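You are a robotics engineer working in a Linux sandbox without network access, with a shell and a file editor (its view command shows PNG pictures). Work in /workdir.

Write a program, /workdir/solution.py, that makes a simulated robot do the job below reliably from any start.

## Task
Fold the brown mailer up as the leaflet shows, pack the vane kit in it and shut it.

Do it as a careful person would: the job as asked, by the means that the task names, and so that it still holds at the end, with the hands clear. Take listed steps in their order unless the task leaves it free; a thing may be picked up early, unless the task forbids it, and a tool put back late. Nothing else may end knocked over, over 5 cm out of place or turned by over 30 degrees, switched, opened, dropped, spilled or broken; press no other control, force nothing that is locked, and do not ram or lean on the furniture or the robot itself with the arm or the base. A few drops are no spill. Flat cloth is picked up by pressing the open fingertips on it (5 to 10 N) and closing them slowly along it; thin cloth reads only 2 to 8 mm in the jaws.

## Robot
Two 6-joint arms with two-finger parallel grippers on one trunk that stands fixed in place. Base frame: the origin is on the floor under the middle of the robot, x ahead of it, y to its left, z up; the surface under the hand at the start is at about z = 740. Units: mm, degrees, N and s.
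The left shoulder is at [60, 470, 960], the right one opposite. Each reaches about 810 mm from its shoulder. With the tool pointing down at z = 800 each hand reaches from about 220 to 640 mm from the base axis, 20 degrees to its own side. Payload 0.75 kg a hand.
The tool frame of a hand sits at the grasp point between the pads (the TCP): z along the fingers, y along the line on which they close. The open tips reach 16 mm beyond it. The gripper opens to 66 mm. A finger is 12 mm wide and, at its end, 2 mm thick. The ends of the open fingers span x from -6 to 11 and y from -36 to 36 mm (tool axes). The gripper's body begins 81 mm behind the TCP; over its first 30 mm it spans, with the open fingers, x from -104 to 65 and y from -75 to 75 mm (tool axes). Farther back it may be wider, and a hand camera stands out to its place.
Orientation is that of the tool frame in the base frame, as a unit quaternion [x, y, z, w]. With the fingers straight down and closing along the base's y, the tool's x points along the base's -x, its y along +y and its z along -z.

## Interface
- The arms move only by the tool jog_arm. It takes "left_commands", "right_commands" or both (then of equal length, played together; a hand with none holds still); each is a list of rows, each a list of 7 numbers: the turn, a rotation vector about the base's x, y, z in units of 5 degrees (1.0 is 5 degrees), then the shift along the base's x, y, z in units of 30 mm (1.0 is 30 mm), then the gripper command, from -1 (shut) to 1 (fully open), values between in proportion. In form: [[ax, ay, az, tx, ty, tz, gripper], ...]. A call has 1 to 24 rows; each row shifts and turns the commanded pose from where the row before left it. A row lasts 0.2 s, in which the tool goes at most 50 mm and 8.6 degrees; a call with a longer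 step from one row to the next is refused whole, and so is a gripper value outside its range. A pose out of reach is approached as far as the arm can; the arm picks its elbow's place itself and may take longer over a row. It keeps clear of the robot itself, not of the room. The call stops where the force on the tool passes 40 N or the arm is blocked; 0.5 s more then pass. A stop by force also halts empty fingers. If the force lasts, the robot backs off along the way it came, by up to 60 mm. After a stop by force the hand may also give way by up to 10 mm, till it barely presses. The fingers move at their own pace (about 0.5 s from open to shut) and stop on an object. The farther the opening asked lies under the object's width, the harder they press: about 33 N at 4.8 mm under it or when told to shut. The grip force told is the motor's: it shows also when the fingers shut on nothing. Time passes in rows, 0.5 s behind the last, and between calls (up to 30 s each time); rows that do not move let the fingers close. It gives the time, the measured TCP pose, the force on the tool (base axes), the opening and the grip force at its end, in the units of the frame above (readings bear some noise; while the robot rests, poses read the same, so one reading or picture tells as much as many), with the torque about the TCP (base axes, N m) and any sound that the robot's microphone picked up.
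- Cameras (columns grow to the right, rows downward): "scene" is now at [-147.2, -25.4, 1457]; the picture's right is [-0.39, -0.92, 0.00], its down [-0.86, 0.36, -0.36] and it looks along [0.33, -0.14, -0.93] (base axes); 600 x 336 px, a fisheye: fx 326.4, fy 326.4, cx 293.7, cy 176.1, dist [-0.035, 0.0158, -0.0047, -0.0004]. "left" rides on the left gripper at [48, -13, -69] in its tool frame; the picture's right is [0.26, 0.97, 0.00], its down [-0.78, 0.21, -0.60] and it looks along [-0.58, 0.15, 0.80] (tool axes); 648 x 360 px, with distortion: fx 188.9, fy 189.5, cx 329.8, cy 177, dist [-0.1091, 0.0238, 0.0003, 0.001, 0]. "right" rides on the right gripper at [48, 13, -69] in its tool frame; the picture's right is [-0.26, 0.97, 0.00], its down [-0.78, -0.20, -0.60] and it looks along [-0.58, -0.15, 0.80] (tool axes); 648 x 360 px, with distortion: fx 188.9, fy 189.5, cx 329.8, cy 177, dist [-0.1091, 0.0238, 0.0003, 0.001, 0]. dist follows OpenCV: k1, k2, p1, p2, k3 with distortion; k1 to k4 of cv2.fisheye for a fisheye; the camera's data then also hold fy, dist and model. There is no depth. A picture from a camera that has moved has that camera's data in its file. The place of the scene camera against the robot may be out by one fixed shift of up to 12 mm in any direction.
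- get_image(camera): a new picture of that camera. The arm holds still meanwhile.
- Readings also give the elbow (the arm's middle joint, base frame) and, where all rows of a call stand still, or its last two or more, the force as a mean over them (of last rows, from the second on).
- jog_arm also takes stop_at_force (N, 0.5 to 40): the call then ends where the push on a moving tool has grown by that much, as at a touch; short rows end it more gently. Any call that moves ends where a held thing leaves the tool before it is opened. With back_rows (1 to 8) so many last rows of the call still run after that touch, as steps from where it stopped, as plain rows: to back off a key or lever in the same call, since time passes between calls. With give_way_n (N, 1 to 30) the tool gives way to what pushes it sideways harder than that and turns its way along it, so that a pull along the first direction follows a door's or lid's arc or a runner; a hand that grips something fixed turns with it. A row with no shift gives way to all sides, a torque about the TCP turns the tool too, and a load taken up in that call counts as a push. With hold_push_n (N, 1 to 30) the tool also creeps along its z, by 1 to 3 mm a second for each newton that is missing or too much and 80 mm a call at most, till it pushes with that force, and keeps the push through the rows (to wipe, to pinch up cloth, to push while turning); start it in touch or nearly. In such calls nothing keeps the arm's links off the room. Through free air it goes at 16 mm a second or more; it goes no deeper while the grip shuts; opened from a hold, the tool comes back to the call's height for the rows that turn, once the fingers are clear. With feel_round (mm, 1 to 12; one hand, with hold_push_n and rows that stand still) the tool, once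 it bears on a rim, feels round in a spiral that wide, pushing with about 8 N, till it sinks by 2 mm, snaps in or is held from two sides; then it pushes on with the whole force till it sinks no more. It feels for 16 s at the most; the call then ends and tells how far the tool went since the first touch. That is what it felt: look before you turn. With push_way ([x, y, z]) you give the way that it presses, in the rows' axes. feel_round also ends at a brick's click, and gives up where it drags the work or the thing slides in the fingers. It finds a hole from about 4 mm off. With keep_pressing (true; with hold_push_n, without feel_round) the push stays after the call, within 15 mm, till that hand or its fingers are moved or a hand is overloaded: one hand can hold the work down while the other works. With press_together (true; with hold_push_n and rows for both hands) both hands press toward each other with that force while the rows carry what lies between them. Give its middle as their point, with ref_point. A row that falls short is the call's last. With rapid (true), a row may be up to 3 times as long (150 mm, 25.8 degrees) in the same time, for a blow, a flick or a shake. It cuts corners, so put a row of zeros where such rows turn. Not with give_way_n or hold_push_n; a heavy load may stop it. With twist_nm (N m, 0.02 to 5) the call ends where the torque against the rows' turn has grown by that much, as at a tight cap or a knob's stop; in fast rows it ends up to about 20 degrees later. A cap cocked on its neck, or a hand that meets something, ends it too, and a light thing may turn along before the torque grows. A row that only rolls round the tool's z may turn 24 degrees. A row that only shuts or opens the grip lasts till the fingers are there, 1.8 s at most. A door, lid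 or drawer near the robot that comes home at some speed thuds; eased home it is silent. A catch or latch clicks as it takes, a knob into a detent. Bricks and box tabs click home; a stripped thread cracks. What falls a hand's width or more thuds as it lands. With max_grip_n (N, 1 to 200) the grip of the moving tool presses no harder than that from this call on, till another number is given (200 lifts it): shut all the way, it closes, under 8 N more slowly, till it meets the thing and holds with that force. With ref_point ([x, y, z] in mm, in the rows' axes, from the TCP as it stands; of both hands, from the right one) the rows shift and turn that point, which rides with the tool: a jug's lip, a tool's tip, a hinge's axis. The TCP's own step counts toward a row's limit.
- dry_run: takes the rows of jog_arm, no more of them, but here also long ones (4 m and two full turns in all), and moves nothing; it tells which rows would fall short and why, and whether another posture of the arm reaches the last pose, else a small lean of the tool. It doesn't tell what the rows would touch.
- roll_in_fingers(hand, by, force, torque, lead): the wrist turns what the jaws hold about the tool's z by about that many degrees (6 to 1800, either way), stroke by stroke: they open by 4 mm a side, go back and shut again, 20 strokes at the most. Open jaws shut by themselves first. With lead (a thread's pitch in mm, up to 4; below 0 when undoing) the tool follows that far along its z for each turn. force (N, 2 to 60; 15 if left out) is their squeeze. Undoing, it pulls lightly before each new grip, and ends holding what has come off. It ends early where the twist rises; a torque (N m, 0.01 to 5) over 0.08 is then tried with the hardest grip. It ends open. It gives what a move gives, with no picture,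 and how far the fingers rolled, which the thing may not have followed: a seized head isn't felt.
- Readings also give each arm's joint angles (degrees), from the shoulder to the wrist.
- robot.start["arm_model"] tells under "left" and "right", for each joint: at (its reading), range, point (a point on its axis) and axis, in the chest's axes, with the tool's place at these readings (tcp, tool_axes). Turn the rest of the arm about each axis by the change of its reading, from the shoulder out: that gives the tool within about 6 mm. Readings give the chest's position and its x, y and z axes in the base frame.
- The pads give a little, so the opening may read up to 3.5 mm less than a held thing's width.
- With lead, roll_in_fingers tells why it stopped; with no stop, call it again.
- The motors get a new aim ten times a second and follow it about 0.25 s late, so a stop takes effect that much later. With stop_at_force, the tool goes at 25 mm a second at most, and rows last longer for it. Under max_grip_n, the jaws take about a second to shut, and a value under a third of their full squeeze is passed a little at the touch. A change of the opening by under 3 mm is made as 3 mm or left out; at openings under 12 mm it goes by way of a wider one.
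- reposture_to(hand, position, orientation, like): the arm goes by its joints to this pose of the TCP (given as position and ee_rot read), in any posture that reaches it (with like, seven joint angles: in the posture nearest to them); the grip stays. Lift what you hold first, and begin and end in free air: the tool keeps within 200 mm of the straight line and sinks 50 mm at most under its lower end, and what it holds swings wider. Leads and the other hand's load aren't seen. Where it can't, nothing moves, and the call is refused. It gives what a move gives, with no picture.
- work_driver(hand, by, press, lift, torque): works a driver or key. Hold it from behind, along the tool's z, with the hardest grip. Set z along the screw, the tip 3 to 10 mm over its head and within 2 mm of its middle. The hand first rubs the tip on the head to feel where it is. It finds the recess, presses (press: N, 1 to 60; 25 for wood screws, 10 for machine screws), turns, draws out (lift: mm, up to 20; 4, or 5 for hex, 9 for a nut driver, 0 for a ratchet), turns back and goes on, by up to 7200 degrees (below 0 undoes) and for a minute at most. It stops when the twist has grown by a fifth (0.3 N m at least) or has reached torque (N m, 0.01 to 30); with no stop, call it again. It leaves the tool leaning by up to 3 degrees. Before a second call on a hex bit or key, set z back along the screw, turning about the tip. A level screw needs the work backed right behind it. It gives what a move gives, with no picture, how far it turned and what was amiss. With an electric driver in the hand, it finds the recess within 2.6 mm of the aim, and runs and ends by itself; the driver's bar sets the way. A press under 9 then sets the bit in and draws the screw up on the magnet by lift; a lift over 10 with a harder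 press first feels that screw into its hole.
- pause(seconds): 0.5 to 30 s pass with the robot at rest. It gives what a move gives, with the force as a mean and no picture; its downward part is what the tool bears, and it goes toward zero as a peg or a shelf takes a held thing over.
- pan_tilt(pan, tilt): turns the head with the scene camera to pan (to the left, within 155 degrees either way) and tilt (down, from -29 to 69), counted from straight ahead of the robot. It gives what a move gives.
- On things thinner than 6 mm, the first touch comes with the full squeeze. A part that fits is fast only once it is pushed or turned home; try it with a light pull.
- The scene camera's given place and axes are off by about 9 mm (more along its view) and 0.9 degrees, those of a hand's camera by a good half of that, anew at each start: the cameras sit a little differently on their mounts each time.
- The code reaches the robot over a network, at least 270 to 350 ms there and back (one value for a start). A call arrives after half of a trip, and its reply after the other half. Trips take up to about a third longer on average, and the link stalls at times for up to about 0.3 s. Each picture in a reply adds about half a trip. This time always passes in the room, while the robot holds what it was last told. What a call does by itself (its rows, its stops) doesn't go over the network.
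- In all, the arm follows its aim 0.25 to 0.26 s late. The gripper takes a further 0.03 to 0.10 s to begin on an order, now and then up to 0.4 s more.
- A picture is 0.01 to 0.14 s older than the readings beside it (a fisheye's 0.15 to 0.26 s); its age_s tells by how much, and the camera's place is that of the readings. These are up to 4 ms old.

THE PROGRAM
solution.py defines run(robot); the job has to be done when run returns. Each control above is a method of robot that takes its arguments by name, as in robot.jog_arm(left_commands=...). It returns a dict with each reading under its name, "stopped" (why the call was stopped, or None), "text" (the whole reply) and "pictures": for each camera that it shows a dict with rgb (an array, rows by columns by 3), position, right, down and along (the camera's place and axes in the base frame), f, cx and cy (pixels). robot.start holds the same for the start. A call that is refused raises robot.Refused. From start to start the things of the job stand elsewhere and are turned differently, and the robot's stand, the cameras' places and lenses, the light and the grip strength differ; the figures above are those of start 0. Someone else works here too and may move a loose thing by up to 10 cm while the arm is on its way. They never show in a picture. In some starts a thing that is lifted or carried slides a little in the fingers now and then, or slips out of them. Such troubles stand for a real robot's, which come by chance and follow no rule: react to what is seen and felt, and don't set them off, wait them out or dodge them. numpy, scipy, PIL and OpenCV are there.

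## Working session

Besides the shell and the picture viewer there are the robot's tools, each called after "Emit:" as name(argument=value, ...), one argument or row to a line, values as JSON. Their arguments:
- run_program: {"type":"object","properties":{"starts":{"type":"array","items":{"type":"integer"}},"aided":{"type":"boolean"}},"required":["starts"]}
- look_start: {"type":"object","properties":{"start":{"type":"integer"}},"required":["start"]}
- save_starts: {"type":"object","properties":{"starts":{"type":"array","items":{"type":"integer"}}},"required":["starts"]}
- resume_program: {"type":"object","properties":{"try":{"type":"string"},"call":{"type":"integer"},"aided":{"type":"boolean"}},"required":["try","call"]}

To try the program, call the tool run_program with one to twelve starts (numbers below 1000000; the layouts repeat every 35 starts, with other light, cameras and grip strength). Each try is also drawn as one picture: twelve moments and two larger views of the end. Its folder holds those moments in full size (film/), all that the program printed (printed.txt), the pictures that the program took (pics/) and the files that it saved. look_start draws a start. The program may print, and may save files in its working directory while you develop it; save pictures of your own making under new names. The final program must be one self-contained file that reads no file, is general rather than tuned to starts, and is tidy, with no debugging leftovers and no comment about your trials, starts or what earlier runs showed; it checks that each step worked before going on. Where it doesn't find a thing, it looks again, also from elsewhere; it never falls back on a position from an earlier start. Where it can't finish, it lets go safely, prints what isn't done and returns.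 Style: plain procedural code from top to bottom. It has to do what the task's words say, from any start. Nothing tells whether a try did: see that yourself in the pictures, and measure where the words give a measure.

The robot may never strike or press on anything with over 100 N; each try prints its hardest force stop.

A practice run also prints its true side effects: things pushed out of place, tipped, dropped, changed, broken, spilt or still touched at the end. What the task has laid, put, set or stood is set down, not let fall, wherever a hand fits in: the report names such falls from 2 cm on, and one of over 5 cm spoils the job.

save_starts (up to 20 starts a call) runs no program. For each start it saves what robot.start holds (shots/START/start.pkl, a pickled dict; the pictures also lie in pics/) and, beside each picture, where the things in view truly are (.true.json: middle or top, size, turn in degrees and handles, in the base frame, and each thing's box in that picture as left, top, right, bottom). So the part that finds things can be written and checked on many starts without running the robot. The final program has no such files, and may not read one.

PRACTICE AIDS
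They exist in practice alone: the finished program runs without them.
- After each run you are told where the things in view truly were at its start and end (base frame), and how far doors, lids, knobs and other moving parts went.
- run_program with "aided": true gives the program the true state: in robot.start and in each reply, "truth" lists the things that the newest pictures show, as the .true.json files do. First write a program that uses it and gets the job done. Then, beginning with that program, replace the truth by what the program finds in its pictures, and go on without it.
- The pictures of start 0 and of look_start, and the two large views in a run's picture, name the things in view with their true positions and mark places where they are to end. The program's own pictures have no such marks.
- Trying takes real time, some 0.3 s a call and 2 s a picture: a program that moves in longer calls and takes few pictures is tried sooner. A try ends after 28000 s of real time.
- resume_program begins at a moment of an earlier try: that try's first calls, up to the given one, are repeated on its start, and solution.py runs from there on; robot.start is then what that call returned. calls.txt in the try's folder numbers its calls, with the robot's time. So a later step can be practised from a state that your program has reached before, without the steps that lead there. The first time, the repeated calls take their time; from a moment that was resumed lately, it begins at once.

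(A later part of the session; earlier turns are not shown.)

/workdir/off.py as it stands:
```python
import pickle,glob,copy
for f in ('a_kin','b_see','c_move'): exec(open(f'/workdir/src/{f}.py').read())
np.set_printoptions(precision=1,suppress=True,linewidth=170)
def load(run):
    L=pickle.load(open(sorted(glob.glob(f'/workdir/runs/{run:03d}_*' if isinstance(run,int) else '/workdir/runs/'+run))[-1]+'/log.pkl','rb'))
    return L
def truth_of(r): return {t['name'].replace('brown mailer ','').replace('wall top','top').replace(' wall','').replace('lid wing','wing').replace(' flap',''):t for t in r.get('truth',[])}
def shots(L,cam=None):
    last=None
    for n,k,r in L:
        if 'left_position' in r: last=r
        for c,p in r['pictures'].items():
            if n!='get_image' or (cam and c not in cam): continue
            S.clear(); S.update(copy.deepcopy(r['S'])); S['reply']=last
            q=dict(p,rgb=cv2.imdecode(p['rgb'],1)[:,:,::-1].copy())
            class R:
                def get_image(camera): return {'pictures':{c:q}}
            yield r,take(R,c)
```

Emit:
run_program(
  starts=[36,47,44,55],
  aided=true,
)

```text
start 36: the program ran to its end; ended at 934 s after 441 calls; force stops 0; side effects: none; picture: runs/074_start36/film.png
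truly, at the start (base frame, mm): brown mailer middle [231.0, 85.0, 741.0], turned -90.0 degrees; vane kit middle [334.0, -221.0, 753.0], turned -3.0 degrees; brown mailer inside top [235.0, 85.0, 743.0], turned -90.0 degrees; brown mailer right back ear middle [310.0, -22.0, 741.0], turned to 0.0 degrees (shut 90.0, open 0.0); brown mailer right inner wall middle [232.0, -89.0, 741.0], turned to 0.0 degrees (shut 90.0, open 0.0); brown mailer right lid wing middle [389.0, -10.0, 741.0], turned to 0.0 degrees (shut 90.0, open 0.0); brown mailer right wall top middle [232.0, -60.0, 741.0], turned to 0.0 degrees (shut 90.0, open 0.0); brown mailer right outer wall middle [232.0, -30.0, 741.0], turned to -0.0 degrees (shut 90.0, open 0.0); brown mailer back wall middle [310.0, 86.0, 741.0], turned to -0.0 degrees (shut 90.0, open 0.0); brown mailer left back ear middle [308.0, 194.0, 741.0], turned to 0.0 degrees (shut 90.0, open 0.0); brown mailer lid middle [388.0, 86.0, 741.0], turned to -0.0 degrees (shut 90.0, open 0.0); brown mailer left lid wing middle [388.0, 182.0, 741.0], turned to 0.0 degrees (shut 90.0, open 0.0); brown mailer left outer wall middle [231.0, 200.0, 741.0], turned to -0.0 degrees (shut 90.0, open 0.0); brown mailer left wall top middle [230.0, 230.0, 741.0], turned to 0.0 degrees (shut 90.0, open 0.0); brown mailer tuck flap middle [461.0, 87.0, 741.0], turned to -0.0 degrees (shut 90.0, open 0.0); brown mailer left inner wall middle [230.0, 259.0, 741.0], turned to 0.0 degrees (shut 90.0, open 0.0)
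truly, at the end (base frame, mm): brown mailer middle [400.0, -178.0, 741.0], turned -58.0 degrees; vane kit middle [403.0, -180.0, 756.0], turned -62.0 degrees; brown mailer tuck flap middle [357.0, -205.0, 847.0], turned to 60.7 degrees (shut 90.0, open 0.0); brown mailer right lid wing middle [439.0, -244.0, 811.0], turned to 91.3 degrees (shut 90.0, open 0.0); brown mailer lid middle [409.0, -172.0, 825.0], turned to 51.2 degrees (shut 90.0, open 0.0); brown mailer right wall top middle [445.0, -250.0, 795.0], turned to 81.3 degrees (shut 90.0, open 0.0); brown mailer right front ear middle [420.0, -266.0, 766.0], turned to 89.5 degrees (shut 90.0, open 0.0); brown mailer front wall middle [356.0, -206.0, 768.0], turned to 90.6 degrees (shut 90.0, open 0.0); brown mailer right inner wall middle [443.0, -247.0, 769.0], turned to 97.8 degrees (shut 90.0, open 0.0); brown mailer right outer wall middle [447.0, -253.0, 768.0], turned to 89.5 degrees (shut 90.0, open 0.0); brown mailer left lid wing middle [358.0, -114.0, 811.0], turned to 91.4 degrees (shut 90.0, open 0.0); brown mailer right back ear middle [470.0, -234.0, 766.0], turned to 89.5 degrees (shut 90.0, open 0.0); brown mailer left wall top middle [354.0, -106.0, 795.0], turned to 79.3 degrees (shut 90.0, open 0.0); brown mailer back wall middle [444.0, -150.0, 768.0], turned to 91.3 degrees (shut 90.0, open 0.0); brown mailer left outer wall middle [352.0, -103.0, 768.0], turned to 89.6 degrees (shut 90.0, open 0.0)
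truly, parts that move: brown mailer right back ear turns from 90 (shut) to 0 (open) degrees: 0 at the start, -27.8 to 172 on the way, 89.5 at the end; brown mailer right inner wall turns from 90 (shut) to 0 (open) degrees: 0 at the start, 0 to 108.5 on the way, 97.8 at the end; brown mailer right lid wing turns from 90 (shut) to 0 (open) degrees: 0 at the start, -11.9 to 172 on the way, 91.3 at the end; brown mailer right wall top turns from 90 (shut) to 0 (open) degrees: 0 at the start, 0 to 99.3 on the way, 81.3 at the end; brown mailer right outer wall turns from 90 (shut) to 0 (open) degrees: -0 at the start, -0 to 90.5 on the way, 89.5 at the end; brown mailer back wall turns from 90 (shut) to 0 (open) degrees: -0 at the start, -0 to 147.9 on the way, 91.3 at the end; brown mailer left back ear turns from 90 (shut) to 0 (open) degrees: 0 at the start, -27.8 to 172 on the way, 91 at the end; brown mailer lid turns from 90 (shut) to 0 (open) degrees: -0 at the start, -42.9 to 85.8 on the way, 51.2 at the end
[300] roll_side: the right side wall has sprung open
The mailer is folded, packed and shut.

start 47: the program ran to its end; ended at 1131 s after 550 calls; force stops 1, the hardest at 40 N; side effects: none; picture: runs/074_start47/film.png
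truly, at the start (base frame, mm): brown mailer middle [386.0, 85.0, 741.0], turned -106.0 degrees; vane kit middle [492.0, -220.0, 753.0], turned -145.0 degrees; brown mailer inside top [390.0, 84.0, 743.0], turned -106.0 degrees; brown mailer left front ear middle [342.0, 210.0, 741.0], turned to -0.0 degrees (shut 90.0, open 0.0); brown mailer right inner wall middle [338.0, -82.0, 741.0], turned to 0.0 degrees (shut 90.0, open 0.0); brown mailer left outer wall middle [418.0, 195.0, 741.0], turned to -0.0 degrees (shut 90.0, open 0.0); brown mailer right wall top middle [346.0, -54.0, 741.0], turned to 0.0 degrees (shut 90.0, open 0.0); brown mailer left wall top middle [427.0, 224.0, 741.0], turned to 0.0 degrees (shut 90.0, open 0.0); brown mailer left inner wall middle [435.0, 252.0, 741.0], turned to 0.0 degrees (shut 90.0, open 0.0); brown mailer front wall middle [311.0, 107.0, 741.0], turned to 0.0 degrees (shut 90.0, open 0.0); brown mailer right outer wall middle [354.0, -26.0, 741.0], turned to -0.0 degrees (shut 90.0, open 0.0); brown mailer right back ear middle [431.0, -40.0, 741.0], turned to 0.0 degrees (shut 90.0, open 0.0); brown mailer left back ear middle [491.0, 167.0, 741.0], turned to 0.0 degrees (shut 90.0, open 0.0); brown mailer right front ear middle [282.0, 3.0, 741.0], turned to -0.0 degrees (shut 90.0, open 0.0); brown mailer back wall middle [462.0, 63.0, 741.0], turned to -0.0 degrees (shut 90.0, open 0.0); brown mailer right lid wing middle [510.0, -51.0, 741.0], turned to 0.0 degrees (shut 90.0, open 0.0)
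truly, at the end (base frame, mm): brown mailer middle [347.0, 11.0, 741.0], turned -90.0 degrees; vane kit middle [365.0, 3.0, 756.0], turned -88.0 degrees; brown mailer inside top [351.0, 11.0, 743.0], turned -90.0 degrees; brown mailer left lid wing middle [397.0, 107.0, 846.0], turned to 6.8 degrees (shut 90.0, open 0.0); brown mailer left wall top middle [347.0, 97.0, 795.0], turned to 82.0 degrees (shut 90.0, open 0.0); brown mailer right wall top middle [347.0, -74.0, 795.0], turned to 81.4 degrees (shut 90.0, open 0.0); brown mailer left outer wall middle [347.0, 100.0, 768.0], turned to 89.5 degrees (shut 90.0, open 0.0); brown mailer left inner wall middle [347.0, 93.0, 769.0], turned to 97.2 degrees (shut 90.0, open 0.0); brown mailer right outer wall middle [347.0, -77.0, 768.0], turned to 89.5 degrees (shut 90.0, open 0.0); brown mailer right inner wall middle [347.0, -70.0, 769.0], turned to 97.8 degrees (shut 90.0, open 0.0); brown mailer tuck flap middle [399.0, 12.0, 919.0], turned to 0.2 degrees (shut 90.0, open 0.0); brown mailer lid middle [399.0, 12.0, 845.0], turned to 0.4 degrees (shut 90.0, open 0.0); brown mailer front wall middle [295.0, 11.0, 768.0], turned to 90.4 degrees (shut 90.0, open 0.0); brown mailer back wall middle [400.0, 12.0, 768.0], turned to 89.8 degrees (shut 90.0, open 0.0)
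truly, parts that move: brown mailer left front ear turns from 90 (shut) to 0 (open) degrees: -0 at the start, -21.3 to 172 on the way, 89.5 at the end; brown mailer right inner wall turns from 90 (shut) to 0 (open) degrees: 0 at the start, 0 to 100.3 on the way, 97.8 at the end; brown mailer left outer wall turns from 90 (shut) to 0 (open) degrees: -0 at the start, -0.1 to 90.5 on the way, 89.5 at the end; brown mailer right wall top turns from 90 (shut) to 0 (open) degrees: 0 at the start, 0 to 98.9 on the way, 81.4 at the end; brown mailer left wall top turns from 90 (shut) to 0 (open) degrees: 0 at the start, -0.2 to 96.8 on the way, 82 at the end; brown mailer left inner wall turns from 90 (shut) to 0 (open) degrees: 0 at the start, 0 to 109.4 on the way, 97.2 at the end; brown mailer front wall turns from 90 (shut) to 0 (open) degrees: 0 at the start, 0 to 145.9 on the way, 90.4 at the end; brown mailer right outer wall turns from 90 (shut) to 0 (open) degrees: -0 at the start, -0.3 to 90.5 on the way, 89.5 at the end
[57] get_ready: stopped in row 6 (left hand): the force on the tool passed its limit a
[153] raise_front: the mailer is not where it was
[371] roll_side: the right side wall has sprung open
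[444] fold_wing: the right wing is not in the jaws
[480] fold_wing: the mailer is not where it was
[509] fold_wing: the mailer is not where it was
[522] fold_wing: the mailer is not where it was
[540] fold_wing: the left wing is not in the jaws
Stopped: the left wing is not in the jaws. Not done: the left wing, shutting the lid.

start 44: the program ran to its end; ended at 798 s after 370 calls; force stops 0; side effects: none; picture: runs/074_start44/film.png
truly, at the start (base frame, mm): brown mailer middle [349.0, 27.0, 741.0], turned -67.0 degrees; vane kit middle [481.0, -197.0, 753.0], turned -141.0 degrees; brown mailer inside top [352.0, 29.0, 743.0], turned -67.0 degrees; brown mailer left front ear middle [235.0, 96.0, 741.0], turned to -0.0 degrees (shut 90.0, open 0.0); brown mailer left outer wall middle [304.0, 133.0, 741.0], turned to -0.0 degrees (shut 90.0, open 0.0); brown mailer left wall top middle [292.0, 160.0, 741.0], turned to 0.0 degrees (shut 90.0, open 0.0); brown mailer front wall middle [276.0, -4.0, 741.0], turned to 0.0 degrees (shut 90.0, open 0.0); brown mailer left inner wall middle [281.0, 187.0, 741.0], turned to 0.0 degrees (shut 90.0, open 0.0); brown mailer right front ear middle [319.0, -102.0, 741.0], turned to -0.0 degrees (shut 90.0, open 0.0); brown mailer left back ear middle [378.0, 156.0, 741.0], turned to 0.0 degrees (shut 90.0, open 0.0); brown mailer back wall middle [422.0, 58.0, 741.0], turned to -0.0 degrees (shut 90.0, open 0.0); brown mailer right outer wall middle [393.0, -79.0, 741.0], turned to -0.0 degrees (shut 90.0, open 0.0); brown mailer right wall top middle [405.0, -106.0, 741.0], turned to 0.0 degrees (shut 90.0, open 0.0); brown mailer right inner wall middle [416.0, -133.0, 741.0], turned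 to 0.0 degrees (shut 90.0, open 0.0); brown mailer left lid wing middle [456.0, 177.0, 741.0], turned to 0.0 degrees (shut 90.0, open 0.0); brown mailer lid middle [493.0, 88.0, 741.0], turned to -0.0 degrees (shut 90.0, open 0.0)
truly, at the end (base frame, mm): brown mailer middle [389.0, 13.0, 741.0], turned -89.0 degrees; vane kit middle [472.0, -332.0, 753.0], turned -155.0 degrees; brown mailer inside top [393.0, 14.0, 743.0], turned -89.0 degrees; brown mailer left lid wing middle [437.0, 111.0, 846.0], turned to 1.2 degrees (shut 90.0, open 0.0); brown mailer right lid wing middle [442.0, -82.0, 846.0], turned to -0.8 degrees (shut 90.0, open 0.0); brown mailer right wall top middle [391.0, -109.0, 786.0], turned to 26.0 degrees (shut 90.0, open 0.0); brown mailer left wall top middle [387.0, 99.0, 795.0], turned to 82.0 degrees (shut 90.0, open 0.0); brown mailer right inner wall middle [391.0, -88.0, 804.0], turned to 68.4 degrees (shut 90.0, open 0.0); brown mailer left outer wall middle [387.0, 102.0, 768.0], turned to 89.5 degrees (shut 90.0, open 0.0); brown mailer left inner wall middle [387.0, 95.0, 769.0], turned to 97.1 degrees (shut 90.0, open 0.0); brown mailer right outer wall middle [391.0, -92.0, 762.0], turned to 51.3 degrees (shut 90.0, open 0.0); brown mailer tuck flap middle [439.0, 15.0, 919.0], turned to 0.2 degrees (shut 90.0, open 0.0); brown mailer right front ear middle [361.0, -72.0, 767.0], turned to 89.1 degrees (shut 90.0, open 0.0); brown mailer right back ear middle [420.0, -71.0, 766.0], turned to 88.9 degrees (shut 90.0, open 0.0); brown mailer lid middle [440.0, 15.0, 845.0], turned to -0.6 degrees (shut 90.0, open 0.0); brown mailer front wall middle [336.0, 12.0, 768.0], turned to 90.0 degrees (shut 90.0, open 0.0)
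truly, parts that move: brown mailer left front ear turns from 90 (shut) to 0 (open) degrees: -0 at the start, -27.8 to 172 on the way, 89.5 at the end; brown mailer left outer wall turns from 90 (shut) to 0 (open) degrees: -0 at the start, -0.1 to 90.5 on the way, 89.5 at the end; brown mailer left wall top turns from 90 (shut) to 0 (open) degrees: 0 at the start, -0.2 to 92.7 on the way, 82 at the end; brown mailer front wall turns from 90 (shut) to 0 (open) degrees: 0 at the start, 0 to 148.5 on the way, 90 at the end; brown mailer left inner wall turns from 90 (shut) to 0 (open) degrees: 0 at the start, 0 to 110 on the way, 97.1 at the end; brown mailer right front ear turns from 90 (shut) to 0 (open) degrees: -0 at the start, -27.8 to 172 on the way, 89.1 at the end; brown mailer left back ear turns from 90 (shut) to 0 (open) degrees: 0 at the start, -21 to 172 on the way, 89.4 at the end; brown mailer back wall turns from 90 (shut) to 0 (open) degrees: -0 at the start, -0.1 to 145.5 on the way, 91.1 at the end
[297] roll_side: the right side wall has sprung open
[326] roll_side: the right side wall has sprung open
[337] roll_side: the mailer is not where it was
[358] roll_side: the mailer is not where it was
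Stopped: the mailer is not where it was. Not done: the right side wall, the left tabs, the right tabs, packing the kit, the right wing, the left wing, shutting the lid.

start 55: the program ran to its end; ended at 874 s after 407 calls; force stops 0; side effects: none; picture: runs/074_start55/film.png
truly, at the start (base frame, mm): brown mailer middle [398.0, 128.0, 741.0], turned -135.0 degrees; vane kit middle [356.0, -82.0, 753.0], turned -130.0 degrees; brown mailer inside top [401.0, 125.0, 743.0], turned -135.0 degrees; brown mailer right back ear middle [376.0, -3.0, 741.0], turned to 0.0 degrees (shut 90.0, open 0.0); brown mailer right lid wing middle [440.0, -51.0, 741.0], turned to 0.0 degrees (shut 90.0, open 0.0); brown mailer right inner wall middle [274.0, 6.0, 741.0], turned to 0.0 degrees (shut 90.0, open 0.0); brown mailer right wall top middle [295.0, 26.0, 741.0], turned to 0.0 degrees (shut 90.0, open 0.0); brown mailer right outer wall middle [316.0, 47.0, 741.0], turned to -0.0 degrees (shut 90.0, open 0.0); brown mailer lid middle [508.0, 17.0, 741.0], turned to -0.0 degrees (shut 90.0, open 0.0); brown mailer back wall middle [454.0, 72.0, 741.0], turned to -0.0 degrees (shut 90.0, open 0.0); brown mailer left front ear middle [420.0, 259.0, 741.0], turned to -0.0 degrees (shut 90.0, open 0.0); brown mailer right front ear middle [267.0, 108.0, 741.0], turned to -0.0 degrees (shut 90.0, open 0.0); brown mailer tuck flap middle [560.0, -35.0, 741.0], turned to -0.0 degrees (shut 90.0, open 0.0); brown mailer left outer wall middle [480.0, 209.0, 741.0], turned to -0.0 degrees (shut 90.0, open 0.0); brown mailer front wall middle [343.0, 184.0, 741.0], turned to 0.0 degrees (shut 90.0, open 0.0); brown mailer left wall top middle [501.0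, 230.0, 741.0], turned to 0.0 degrees (shut 90.0, open 0.0)
truly, at the end (base frame, mm): brown mailer middle [379.0, -8.0, 741.0], turned -90.0 degrees; vane kit middle [470.0, -337.0, 753.0], turned -85.0 degrees; brown mailer inside top [383.0, -8.0, 743.0], turned -90.0 degrees; brown mailer left wall top middle [378.0, 113.0, 787.0], turned to 36.9 degrees (shut 90.0, open 0.0); brown mailer right lid wing middle [453.0, -103.0, 844.0], turned to 0.1 degrees (shut 90.0, open 0.0); brown mailer right inner wall middle [381.0, -182.0, 743.0], turned to -0.0 degrees (shut 90.0, open 0.0); brown mailer left lid wing middle [451.0, 89.0, 844.0], turned to 0.7 degrees (shut 90.0, open 0.0); brown mailer left inner wall middle [379.0, 88.0, 798.0], turned to 73.0 degrees (shut 90.0, open 0.0); brown mailer right wall top middle [380.0, -153.0, 742.0], turned to 0.5 degrees (shut 90.0, open 0.0); brown mailer left outer wall middle [378.0, 97.0, 763.0], turned to 52.0 degrees (shut 90.0, open 0.0); brown mailer right outer wall middle [380.0, -123.0, 742.0], turned to 0.6 degrees (shut 90.0, open 0.0); brown mailer left back ear middle [413.0, 79.0, 770.0], turned to 85.8 degrees (shut 90.0, open 0.0); brown mailer tuck flap middle [466.0, -7.0, 916.0], turned to 0.3 degrees (shut 90.0, open 0.0); brown mailer lid middle [452.0, -7.0, 844.0], turned to -0.4 degrees (shut 90.0, open 0.0); brown mailer front wall middle [326.0, -8.0, 768.0], turned to 87.4 degrees (shut 90.0, open 0.0); brown mailer back wall middle [437.0, -7.0, 768.0], turned to 79.2 degrees (shut 90.0, open 0.0)
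truly, parts that move: brown mailer right back ear turns from 90 (shut) to 0 (open) degrees: 0 at the start, -4 to 172 on the way, 91.1 at the end; brown mailer right lid wing turns from 90 (shut) to 0 (open) degrees: 0 at the start, -7.7 to 2.7 on the way, 0.1 at the end; brown mailer right inner wall turns from 90 (shut) to 0 (open) degrees: 0 at the start, 0 to 0 on the way, -0 at the end; brown mailer right wall top turns from 90 (shut) to 0 (open) degrees: 0 at the start, 0 to 0.6 on the way, 0.5 at the end; brown mailer right outer wall turns from 90 (shut) to 0 (open) degrees: -0 at the start, -0 to 9.4 on the way, 0.6 at the end; brown mailer lid turns from 90 (shut) to 0 (open) degrees: -0 at the start, -4.8 to 3 on the way, -0.4 at the end; brown mailer back wall turns from 90 (shut) to 0 (open) degrees: -0 at the start, -1.6 to 137.4 on the way, 79.2 at the end; brown mailer left front ear turns from 90 (shut) to 0 (open) degrees: -0 at the start, -26.8 to 172 on the way, 89.9 at the end
[127] raise_front: the mailer is not where it was
[323] roll_side: the left side wall has sprung open
[350] roll_side: the left side wall has sprung open
[377] roll_side: the left side wall has sprung open
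[405] roll_side: the left side wall has sprung open
Stopped: the left side wall has sprung open. Not done: the left side wall, the right side wall, the left tabs, the right tabs, packing the kit, the right wing, the left wing, shutting the lid.
```

```bash
cd /workdir; python3 sm.py 74 | cut -c1-250
```

```text
== 074_start36
0 get_ready ->  M340,-5,-141 s0.10
87 raise_front -> F87 B34 lfe-11 rfe-11 M374,-5,-89 
149 raise_back -> B87 lbe-12 rbe-10 M374,-4,-89 
175 fold_ears right -> B83 rfe90 rbe90 M378,-5,-88 s0.68
197 fold_ears left -> lfe90 lbe91 M384,-10,-91 s0.61
    244 G7 P14: 70/110 w8.4 g22 z23 F-2 | 70/110 w8.4 g22 z23 F-3 | 70/110 w8.4 g22 z24 F11
    250 G10 P22: 69/111 w8.2 g29 z25 F0 | 69/111 w8.7 g9 z25 F1 | 80/101 w9.0 g11 z23 F14
    256 G14 P26: 80/100 w8.4 g29 z28 F-0 | 80/100 w8.7 g16 z28 F0 | 80/100 w9.1 g14 z23 F20
221 roll_side left (251 click, click) -> B88 lo90 lt79 li100 M370,5,-89 s0.69
270 roll_side right [300 the right side wall has sprung open] -> F91 ro51 rt54 ri40 M368,5,-90 
302 roll_side right (316 click, click) -> ro90 rt81 ri98 M368,3,-90 
327 seat_tabs left ->  M368,3,-90 
328 seat_tabs right ->  M368,3,-90 
329 pack_kit ->  M371,-1,-88 
359 fold_wing right -> rw91 M370,2,-88 s0.66
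375 fold_wing left -> lw92 M365,0,-88 s0.58
392 shut_lid -> B91 L51 T61 M400,-178,-58 s0.03
441 end 934.2
== 074_start44
0 get_ready ->  M346,-4,-143 
87 raise_front -> F88 B36 lfe-11 rfe-12 M374,-19,-90 
150 raise_back -> B85 lbe-8 rbe-8 M375,-20,-90 
178 fold_ears right -> rfe90 rbe90 M379,6,-89 
201 fold_ears left -> lfe92 lbe90 M385,2,-91 
    246 G7 P14: 70/110 w8.4 g23 z29 F1 | 70/110 w8.4 g23 z29 F-1 | 70/110 w8.4 g23 z29 F16
    252 G10 P22: 71/109 w8.4 g32 z29 F-0 | 71/109 w8.6 g11 z29 F3 | 83/98 w9.0 g9 z17 F16
225 roll_side left (252 click, click) -> lo90 lt82 li97 M384,3,-90 
266 roll_side right !282:roll_side:12:stopped in row 4 (righ [297 the right side wall has sprung open] -> B88 ro51 rt56 ri44 M388,1,-88 s0.62
299 roll_side right [326 the right side wall has sprung open] -> B91 rt26 ri68 M386,7,-88 s0.55
328 roll_side right [337 the mailer is not where it was] ->  M386,11,-88 s0.43
349 roll_side right [358 the mailer is not where it was] ->  M389,13,-89 s0.40
370 end 797.5
== 074_start47
0 get_ready !57:slide:4:stopped in row 6 (left [57 stopped in row 6 (left hand): the force on the tool ] ->  M345,4,-141 s0.23
67 get_ready ->  M345,4,-141 
116 raise_front !143:break_front:21:stopped in row 14 (lef [153 the mailer is not where it was] -> F17 M373,-30,-141 s0.52
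162 raise_front -> F86 B36 lfe-8 rfe-8 M375,-8,-89 
228 raise_back -> B86 lbe-10 rbe-7 M378,-5,-89 
255 fold_ears right -> rfe90 rbe90 M382,-1,-87 
278 fold_ears left -> lfe90 lbe92 M371,3,-90 s0.69
    324 G7 P14: 71/109 w8.4 g27 z26 F1 | 71/109 w8.9 g8 z26 F1 | 80/100 w9.1 g10 z26 F10
303 roll_side left (324 click, click) -> F90 lo90 lt81 li98 M368,6,-89 
338 roll_side right !356:roll_side:12:stopped in row 4 (righ [371 the right side wall has sprung open] -> ro51 rt56 ri42 M367,4,-88 
373 roll_side right (389 click, click) -> B89 ro90 rt80 ri99 M365,4,-88 
400 seat_tabs left ->  M365,4,-88 
401 seat_tabs right ->  M365,4,-88 
402 pack_kit ->  M367,1,-86 s0.67
431 fold_wing right [444 the right wing is not in the jaws] -> rw97 M362,20,-86 s0.69
454 fold_wing right ->  M353,20,-86 s0.66
470 fold_wing left [480 the mailer is not where it was] ->  M345,21,-87 s0.51
490 fold_wing left [509 the mailer is not where it was] ->  M360,11,-90 s0.51
519 fold_wing left [522 the mailer is not where it was] ->  M360,11,-90 s0.51
529 fold_wing left [540 the left wing is not in the jaws] -> lw7 M347,11,-90 s0.57
550 end 1130.8
== 074_start55
0 get_ready ->  M358,-8,-143 s0.20
91 raise_front !119:break_front:23:stopped in row 1 (left [127 the mailer is not where it was] -> F18 M387,-43,-141 s0.49
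136 raise_front -> F87 B38 lfe-9 rfe-12 M376,-25,-92 
201 raise_back -> B79 M369,-26,-96 
226 fold_ears right -> rfe92 rbe91 M383,-1,-90 
249 fold_ears left -> lfe90 lbe93 M389,-4,-92 
    294 G7 P14: 66/114 w8.0 g33 z26 F-2 | 62/117 w8.8 g8 z26 F-0 | 63/117 w8.8 g8 z26 F10
    300 G10 P22: 61/119 w8.0 g33 z28 F-0 | 60/119 w8.4 g12 z27 F0 | 61/118 w8.4 g12 z26 F16
    306 G14 P26: 60/120 w8.0 g33 z28 F-1 | 60/120 w8.4 g14 z28 F-0 | 61/118 w8.4 g15 z27 F21
273 roll_side left [323 the left side wall has sprung open] -> lo52 lt37 li71 lbe86 M390,-2,-92 
325 roll_side left [350 the left side wall has sprung open] ->  M392,1,-92 
352 roll_side left [377 the left side wall has sprung open] ->  M392,3,-91 
379 roll_side left [405 the left side wall has sprung open] ->  M379,-8,-90 
407 end 873.8
```

```bash
cd /workdir; python3 sm.py 74_36 282 294 ro,rt,ri,B | cut -c1-170;  python3 sm.py 74_36 311 321 ro,rt,ri,B | cut -c1-170; python3 sm.py 74_44 278 291 ro,rt,ri,B | cut -c1-200; python3 sm.py 74_44 238 242 lo,lt,li,B | cut -c1-170; python3 sm.py 74_44 305 320 ro,rt,ri,B | cut -c1-170
```

```text
== 074_start36
282 roll_side:9 raise_side:10 B88 ro1 rt0 ri0 M371,6,-90/10 r[185 4 18] lag[1 1 -1] F[-1 3 -4] w0.0 
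283 roll_side:9 raise_side:11 B88 ro32 rt10 ri9 M370,6,-90 l[-36 -51 27] lag[-2 -1 -2] F[-2 -2 9] w1.9 r[167 8 55] lag[2 2 -1] F[-1 3 -3] w0.0 
284 roll_side:9 raise_side:12 B88 ro90 rt76 ri11 M371,7,-89 r[72 15 47] lag[0 2 12] F[4 -1 4] w49.9 
285 roll_side:9 raise_side:12 B88 ro90 rt99 ri11 M371,7,-89 r[71 13 36] lag[-1 0 0] F[4 -1 4] w46.9 
286 roll_side:12 B88 ro90 rt99 ri53 M373,8,-88 r[79 16 27] lag[-1 4 3] F[4 0 4] w24.2 
287 pinch_side:1 pinch_side:3 B88 ro89 rt92 ri70 M372,8,-88 r[83 15 26] lag[-2 3 1] F[-6 3 -1] w17.7 
288 pinch_side:1 pinch_side:5 B88 ro89 rt91 ri71 M372,7,-88 r[83 15 26] lag[-2 2 1] F[-4 3 -2] w18.1 
289 pinch_side:1 pinch_side:6 B88 ro89 rt91 ri71 M372,7,-88 r[84 15 26] lag[-1 2 1] F[-8 8 19] w18.0 
290 pinch_side:1 pinch_side:5 B88 ro89 rt91 ri71 M371,6,-89 r[85 12 26] lag[0 0 1] F[-2 1 -2] w18.3 
291 pinch_side:1 pinch_side:6 B88 ro89 rt91 ri71 M371,5,-89 r[85 13 26] lag[0 0 1] F[-4 2 15] w18.3 
292 pinch_side:1 pinch_side:7 B88 ro89 rt95 ri66 M370,4,-90 r[90 7 16] lag[4 -6 -9] F[-3 2 7] w34.4 
293 pinch_side:1 pinch_side:8 ro51 rt54 ri40 M370,4,-90 r[84 13 88] lag[-1 1 -2] F[-1 1 -3] w34.0 
294 roll_side:16 let_go:1 ro51 rt54 ri40 M368,5,-90 l[-36 -53 28] lag[0 -1 -1] F[3 2 -3] w25.9 
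== 074_start36
311 retake_side:4 look:3 B88 ro51 rt54 ri40 M368,5,-90 right est[374.9 -1.5 -91.1] B87 ro52 rt48 ri46 0.78
312 roll_side:11 retake_side:5 B88 ro80 rt70 ri52 M369,4,-90 r[73 15 35] lag[1 3 0] F[4 -2 3] w47.5 
313 roll_side:12 B88 ro89 rt96 ri62 M369,5,-90 r[80 14 23] lag[0 2 -1] F[4 -1 2] w24.4 
314 pinch_side:1 pinch_side:3 B87 ro90 rt72 ri108 M370,5,-89 r[85 15 25] lag[0 3 0] F[-3 3 -2] w8.4 
315 pinch_side:1 pinch_side:5 B88 ro90 rt72 ri108 M370,5,-89 r[85 15 25] lag[0 3 0] F[-3 1 -5] w8.7 
316 pinch_side:1 pinch_side:6 B88 ro90 rt81 ri100 M369,4,-90 r[87 15 24] lag[1 2 -1] F[-8 7 16] w8.9 heard: click, click
317 pinch_side:1 pinch_side:5 B89 ro90 rt81 ri100 M369,4,-90 r[87 12 23] lag[1 0 -2] F[-1 -1 -6] w9.0 
318 pinch_side:1 pinch_side:6 B89 ro90 rt81 ri100 M368,3,-90 r[87 12 23] lag[2 0 -2] F[0 1 8] w9.0 
319 pinch_side:1 pinch_side:7 B89 ro90 rt81 ri98 M368,3,-90 r[87 12 23] lag[2 0 -2] F[0 1 -1] w34.0 
320 pinch_side:1 pinch_side:8 B89 ro90 rt81 ri98 M368,3,-90 r[87 14 90] lag[1 1 0] F[0 0 -2] w34.0 
321 roll_side:16 let_go:1 B89 ro90 rt81 ri98 M368,3,-90 l[-35 -53 29] lag[1 0 0] F[0 -1 1] w25.9 
== 074_start44
278 roll_side:9 raise_side:10 B88 ro1 rt1 ri0 M385,7,-90/10 r[184 2 18] lag[0 -1 -1] F[0 3 -3] w0.0 
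279 roll_side:9 raise_side:11 B88 ro30 rt11 ri10 M385,5,-90 l[-38 -50 29] lag[-1 1 0] F[-9 -4 14] w1.8 r[168 7 53] lag[3 1 -3] F[0 5 -4] w0.0 
280 roll_side:9 raise_side:12 B88 ro90 rt74 ri11 M386,4,-90 r[73 15 50] lag[1 3 14] F[4 -2 3] w51.2 
281 roll_side:9 raise_side:12 B88 ro90 rt99 ri12 M386,4,-90 r[71 13 37] lag[-1 0 1] F[4 -1 4] w45.2 
282 roll_side:12 B88 ro90 rt99 ri54 M387,5,-89 r[79 14 26] lag[-1 1 2] F[1 -2 2] w23.8 STOP stopped in row 4 (right hand): the held thing left
283 roll_side:12 B88 ro90 rt99 ri54 M387,4,-89 r[79 13 27] lag[-1 0 3] F[3 -2 0] w24.2 
284 pinch_side:1 pinch_side:3 B88 ro89 rt89 ri75 M387,4,-89/1 r[83 14 28] lag[-2 1 3] F[-5 2 -3] w17.2 
285 pinch_side:1 pinch_side:5 B88 ro89 rt88 ri76 M387,4,-89/1 r[83 14 29] lag[-2 1 4] F[-5 2 -3] w17.2 
286 pinch_side:1 pinch_side:6 B88 ro89 rt88 ri76 M385,3,-90 r[84 12 27] lag[-1 -1 2] F[-7 3 14] w17.2 
287 pinch_side:1 pinch_side:5 B88 ro89 rt88 ri76 M385,3,-90 r[85 11 28] lag[0 -1 3] F[-1 0 -4] w17.6 
288 pinch_side:1 pinch_side:6 B88 ro89 rt87 ri77 M385,2,-90 r[85 10 27] lag[0 -2 2] F[-5 2 7] w17.2 
289 pinch_side:1 pinch_side:7 B88 ro89 rt90 ri71 M384,2,-91 r[89 7 22] lag[4 -5 -3] F[-3 1 2] w33.8 
290 pinch_side:1 pinch_side:8 ro52 rt56 ri44 M385,3,-90 r[81 14 94] lag[-4 1 4] F[0 1 -2] w33.6 
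291 roll_side:16 let_go:1 ro51 rt56 ri44 M388,1,-88 l[-33 -47 41] lag[3 5 11] F[5 3 -2] w25.8 
== 074_start44
238 roll_side:9 raise_side:9 B83 lo0 lt-0 li0 M384,0,-90/10 l[-184 2 14] lag[0 2 1] F[-2 -3 2] w0.0 
239 roll_side:9 raise_side:10 B83 lo0 lt-0 li0 M384,0,-90/10 l[-184 2 17] lag[0 -1 -2] F[1 2 -4] w0.0 
240 roll_side:9 raise_side:11 B82 lo31 lt10 li9 M385,-1,-91 l[-167 6 54] lag[-2 0 -3] F[0 4 -3] w0.0 r[39 -52 28] lag[2 0 -1] F[6 -2 11] w1.8 
241 roll_side:9 raise_side:12 B82 lo90 lt74 li12 M385,-1,-91 l[-71 15 51] lag[1 3 16] F[-2 -2 4] w48.6 
242 roll_side:9 raise_side:12 B83 lo90 lt89 li26 M385,0,-91 l[-70 15 39] lag[2 2 3] F[-3 -2 4] w45.6 
== 074_start44
305 hold:7 settle:8 B88 ro51 ri44 M388,1,-88 l[-36 -53 28] lag[0 0 -1] F[-1 -1 -1] w30.8 
306 roll_side:7 hold:8 B88 ro51 ri44 M390,1,-88/1 l[-35 -51 29] lag[1 2 -1] F[0 0 1] w1.8 
307 roll_side:7 hold:9 B88 ro51 ri44 M390,3,-88 l[-36 -51 28] lag[0 1 -1] F[-2 -3 10] w1.8 
308 travel:11 reposture:3 B88 ro51 ri44 M390,3,-88 
309 retake_side:3 travel:13 B88 ro51 rt56 ri44 M390,3,-88 r[175 11 86] lag[1 -1 -1] F[0 1 2] w65.6 
310 retake_side:4 look:3 B88 ro51 rt56 ri44 M390,3,-88 right est[383.8 -4.5 -89.4] B85 ro53 rt50 ri49 0.70
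311 roll_side:11 retake_side:5 B90 ro78 rt50 ri70 M390,2,-88 r[72 12 40] lag[0 -1 4] F[1 -1 7] w47.6 
312 roll_side:12 B92 ro88 rt-5 ri129 M390,2,-88 r[70 11 39] lag[-10 -1 15] F[2 -5 16] w36.0 
313 pinch_side:1 pinch_side:3 B91 ro91 rt52 ri125 M391,3,-88 r[82 13 30] lag[-3 0 5] F[-6 3 1] w8.4 
314 pinch_side:1 pinch_side:5 B92 ro90 rt57 ri122 M391,3,-88 r[82 13 29] lag[-3 1 4] F[-5 0 2] w8.4 
315 pinch_side:1 pinch_side:6 B91 ro90 rt61 ri118 M391,3,-88 r[83 12 27] lag[-3 0 2] F[-9 4 17] w8.6 
316 pinch_side:1 pinch_side:5 B91 ro90 rt62 ri117 M391,1,-88 r[84 10 25] lag[-1 -3 0] F[-4 0 -1] w8.6 
317 pinch_side:1 pinch_side:6 B91 ro90 rt63 ri117 M390,1,-89 r[84 9 23] lag[-1 -3 -2] F[-7 3 10] w9.0 
318 pinch_side:1 pinch_side:7 B91 ro90 rt59 ri111 M390,1,-89 r[90 8 18] lag[5 -4 -7] F[2 -1 14] w33.4 
319 pinch_side:1 pinch_side:8 B91 ro52 rt26 ri69 M390,1,-89 r[92 11 81] lag[6 -2 -9] F[1 -1 -4] w33.6 
320 roll_side:16 let_go:1 B91 ro52 rt26 ri69 M389,2,-89 l[-38 -51 26] lag[-2 2 -3] F[3 5 1] w26.8 
```

```bash
cd /workdir; python3 sm.py 74_55 204 219 B,L | cut -c1-150;  python3 sm.py 74_44 159 170 B,L | cut -c1-150; python3 sm.py 74_55 110 121 F | cut -c1-190; python3 sm.py 74_47 135 144 F | cut -c1-190; python3 sm.py 74_44 104 113 F | cut -c1-190
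```

```text
== 074_start55
204 travel:11 reposture:3 M376,-25,-92 
205 go_home:6 travel:13 M376,-25,-92 l[-317 -53 229] lag[1 0 -1] F[2 3 1] w66.0 
206 raise_back:1 survey:6 M376,-25,-92 scene est[374. -20.6 -92.6] B38 L-0 0.92 0.92
207 travel:11 reposture:3 M376,-25,-92 
208 grasp_wall:6 travel:13 B38 L0 M376,-25,-92 r[137 119 65] lag[0 -2 -4] F[1 -6 1] w44.0 
209 grasp_wall:7 look:3 B38 L0 M376,-25,-92 right est[376.4 -19.4 -92.6] B39 L-0 0.85
210 raise_back:3 grasp_wall:8 B38 L0 M376,-25,-92 r[77 88 27] lag[1 -1 -2] F[2 -3 1] w44.0 
211 grasp_wall:9 settle:8 B38 L0 M376,-25,-92 r[75 89 28] lag[-1 0 -1] F[1 -3 0] w44.0 
212 raise_back:3 grasp_wall:10 B41 L3 M379,-24,-93 r[73 89 32] lag[-3 0 3] F[0 1 1] w4.8 
213 raise_back:3 grasp_wall:11 B52 L1 M369,-28,-93 r[78 73 38] lag[2 -1 -4] F[-3 6 1] w4.4 
214 raise_back:4 overbend:2 B81 L2 M369,-28,-93 r[78 53 45] lag[2 1 0] F[-1 5 6] w4.4 
215 raise_back:4 overbend:7 B120 L1 M366,-28,-93 r[80 27 31] lag[4 -3 -9] F[-2 4 10] w2.0 
216 raise_back:4 overbend:8 B135 L-3 M363,-29,-92 r[81 19 25] lag[5 5 0] F[2 4 23] w5.6 
217 overbend:11 wait:1 B137 L-5 M362,-30,-92 
218 raise_back:4 overbend:14 B86 L-1 M375,-24,-93/6 r[76 50 46] lag[0 -1 1] F[2 -3 2] w2.4 
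219 raise_back:4 overbend:15 B79 L-1 M373,-25,-93 r[75 51 47] lag[-1 -1 1] F[2 -4 1] w27.6 
== 074_start44
159 raise_back:3 grasp_wall:8 B36 L0 M374,-19,-90 r[77 88 23] lag[1 -2 -4] F[1 1 2] w44.0 
160 grasp_wall:9 settle:8 B36 L0 M374,-19,-90 r[77 89 23] lag[1 -1 -4] F[0 0 -2] w44.0 
161 grasp_wall:9 settle:8 B36 L0 M374,-19,-90 r[76 90 23] lag[0 -1 -4] F[0 1 -2] w44.0 
162 raise_back:3 grasp_wall:10 B42 L2 M383,-16,-91 r[74 92 32] lag[-2 1 5] F[-1 3 -1] w4.6 
163 raise_back:3 grasp_wall:11 B52 L2 M368,-21,-91 r[78 72 36] lag[2 -2 -6] F[-3 6 0] w4.4 
164 raise_back:4 overbend:2 B78 L3 M368,-21,-91 r[79 53 45] lag[3 1 0] F[-3 6 5] w4.8 
165 raise_back:4 overbend:7 B120 L1 M371,-22,-89 r[78 28 39] lag[2 -3 0] F[3 -3 19] w2.0 
166 raise_back:4 overbend:8 B138 L-7 M371,-22,-89 r[78 17 28] lag[2 3 4] F[0 4 22] w6.0 
167 overbend:10 bear_down:6 B140 L-9 M371,-22,-89 r[78 16 27] lag[2 2 2] F[-3 5 23] w6.6 
168 overbend:10 bear_down:6 B142 L-10 M371,-22,-89 r[78 15 27] lag[2 1 2] F[-3 4 24] w7.0 
169 overbend:11 wait:1 B146 L-13 M370,-22,-88 
170 raise_back:4 overbend:14 B90 L-1 M376,-20,-89/2 r[76 52 47] lag[0 1 2] F[1 -2 2] w2.2 
== 074_start55
110 break_front:13 pry_edge:11 F0 M357,-7,-143 r[47 -77 0] lag[1 0 -1] F[3 2 26] w60.8 
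111 raise_front:5 break_front:14 F10 M357,-7,-143 l[-44 -82 31] lag[0 -2 -2] F[0 -3 1] w66.0 r[47 -77 5] lag[1 0 -1] F[-4 -7 18] w60.4 
112 raise_front:5 break_front:15 F35 M359,-13,-146 l[-45 -85 27] lag[-1 0 -2] F[-2 -2 -4] w2.4 r[47 -75 8] lag[1 2 -1] F[-4 -3 19] w65.6 
113 break_front:19 lift_off:3 F34 M360,-15,-146/1 r[48 -72 15] lag[2 2 -8] F[-5 -2 -3] w66.0 
114 break_front:19 lift_off:4 F33 M360,-15,-146/1 r[48 -62 90] lag[2 1 -8] F[0 0 -2] w66.0 
115 break_front:20 go_home:5 F33 M361,-16,-145/2 r[46 -62 126] lag[0 1 -4] F[0 0 -3] w66.0 
116 go_home:6 travel:13 F32 M361,-16,-145/2 r[204 222 234] lag[-1 -2 4] F[-4 1 0] w66.0 
117 raise_front:5 break_front:21 F39 M384,-39,-141 l[-43 -53 34] lag[1 -5 -10] F[0 -7 3] w6.8 
118 break_front:22 wait:1 F24 M387,-44,-142 
119 raise_front:5 break_front:23 F21 M387,-44,-142 l[-42 -57 23] lag[2 22 -12] F[-1 -3 -1] w0.0 STOP stopped in row 1 (left hand): the held thing left 
120 raise_front:5 break_front:23 F18 M387,-43,-141 l[-43 -74 46] lag[1 5 11] F[-1 4 -4] w0.0 
121 raise_front:5 break_front:24 F18 M387,-43,-141 l[-44 -64 54] lag[0 6 11] F[-1 1 -1] w30.4 
== 074_start47
135 break_front:13 pry_edge:10 F0 M345,2,-140 r[47 -78 0] lag[1 0 -1] F[9 4 24] w65.9 
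136 break_front:13 pry_edge:11 F0 M345,3,-140 r[46 -76 0] lag[0 2 -1] F[7 4 27] w59.9 
137 raise_front:5 break_front:14 F11 M345,3,-140 l[-44 -81 31] lag[0 0 -1] F[1 -4 2] w65.9 r[46 -77 5] lag[0 1 0] F[-6 -8 18] w59.3 
138 raise_front:5 break_front:15 F35 M347,-2,-142 l[-44 -86 27] lag[0 -1 -2] F[1 1 -7] w2.3 r[46 -76 9] lag[0 1 0] F[-5 -3 17] w65.4 
139 break_front:19 lift_off:3 F33 M349,-4,-142/2 r[53 -72 13] lag[7 2 -11] F[-3 -1 -2] w65.9 
140 break_front:19 lift_off:4 F32 M349,-4,-142/2 r[44 -63 95] lag[-2 1 -2] F[-1 -1 -2] w65.9 
141 break_front:20 go_home:5 F32 M350,-4,-142/3 r[45 -63 127] lag[-1 1 -3] F[1 0 -3] w65.9 
142 go_home:6 travel:13 F31 M351,-5,-142/3 r[211 223 235] lag[0 -1 5] F[-5 1 1] w65.9 
143 raise_front:5 break_front:21 F17 M373,-30,-141 l[-43 -59 28] lag[0 -9 -15] F[-1 0 0] w0.0 STOP stopped in row 14 (left hand): the held thing left
144 raise_front:5 break_front:21 F17 M373,-30,-141 l[-43 -54 33] lag[0 -5 -10] F[0 -5 -1] w0.0 
== 074_start44
104 break_front:13 pry_edge:6 F0 M346,-5,-143 r[47 -76 4] lag[1 1 -1] F[-1 -2 18] w66.0 
105 break_front:13 pry_edge:10 F0 M346,-4,-143 r[47 -77 0] lag[1 0 -1] F[4 4 23] w65.6 
106 break_front:13 pry_edge:11 F0 M344,-2,-143 r[47 -79 0] lag[1 -2 -1] F[2 1 23] w60.0 
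107 raise_front:5 break_front:14 F10 M345,-3,-143 l[-44 -81 32] lag[0 -1 -1] F[-1 -5 1] w66.0 r[47 -76 5] lag[1 2 -1] F[-5 -7 17] w59.6 
108 raise_front:5 break_front:15 F35 M347,-9,-145 l[-45 -84 28] lag[-1 1 -1] F[0 2 -6] w2.4 r[47 -74 8] lag[1 3 -1] F[-3 -2 18] w65.2 
109 break_front:19 lift_off:3 F33 M348,-10,-145/2 r[48 -72 17] lag[2 2 -7] F[-5 -4 -3] w65.6 
110 break_front:19 lift_off:4 F33 M348,-10,-145/2 r[46 -63 91] lag[0 1 -7] F[0 0 -3] w65.6 
111 break_front:20 go_home:5 F33 M348,-10,-145/2 r[46 -63 127] lag[0 0 -3] F[0 -1 -2] w65.6 
112 go_home:6 travel:13 F32 M349,-11,-145/2 r[195 235 234] lag[0 -1 4] F[-4 1 -1] w65.6 
113 raise_front:5 break_front:21 F87 M353,-15,-142 l[-42 -42 49] lag[2 4 5] F[1 -5 15] w3.2 
```

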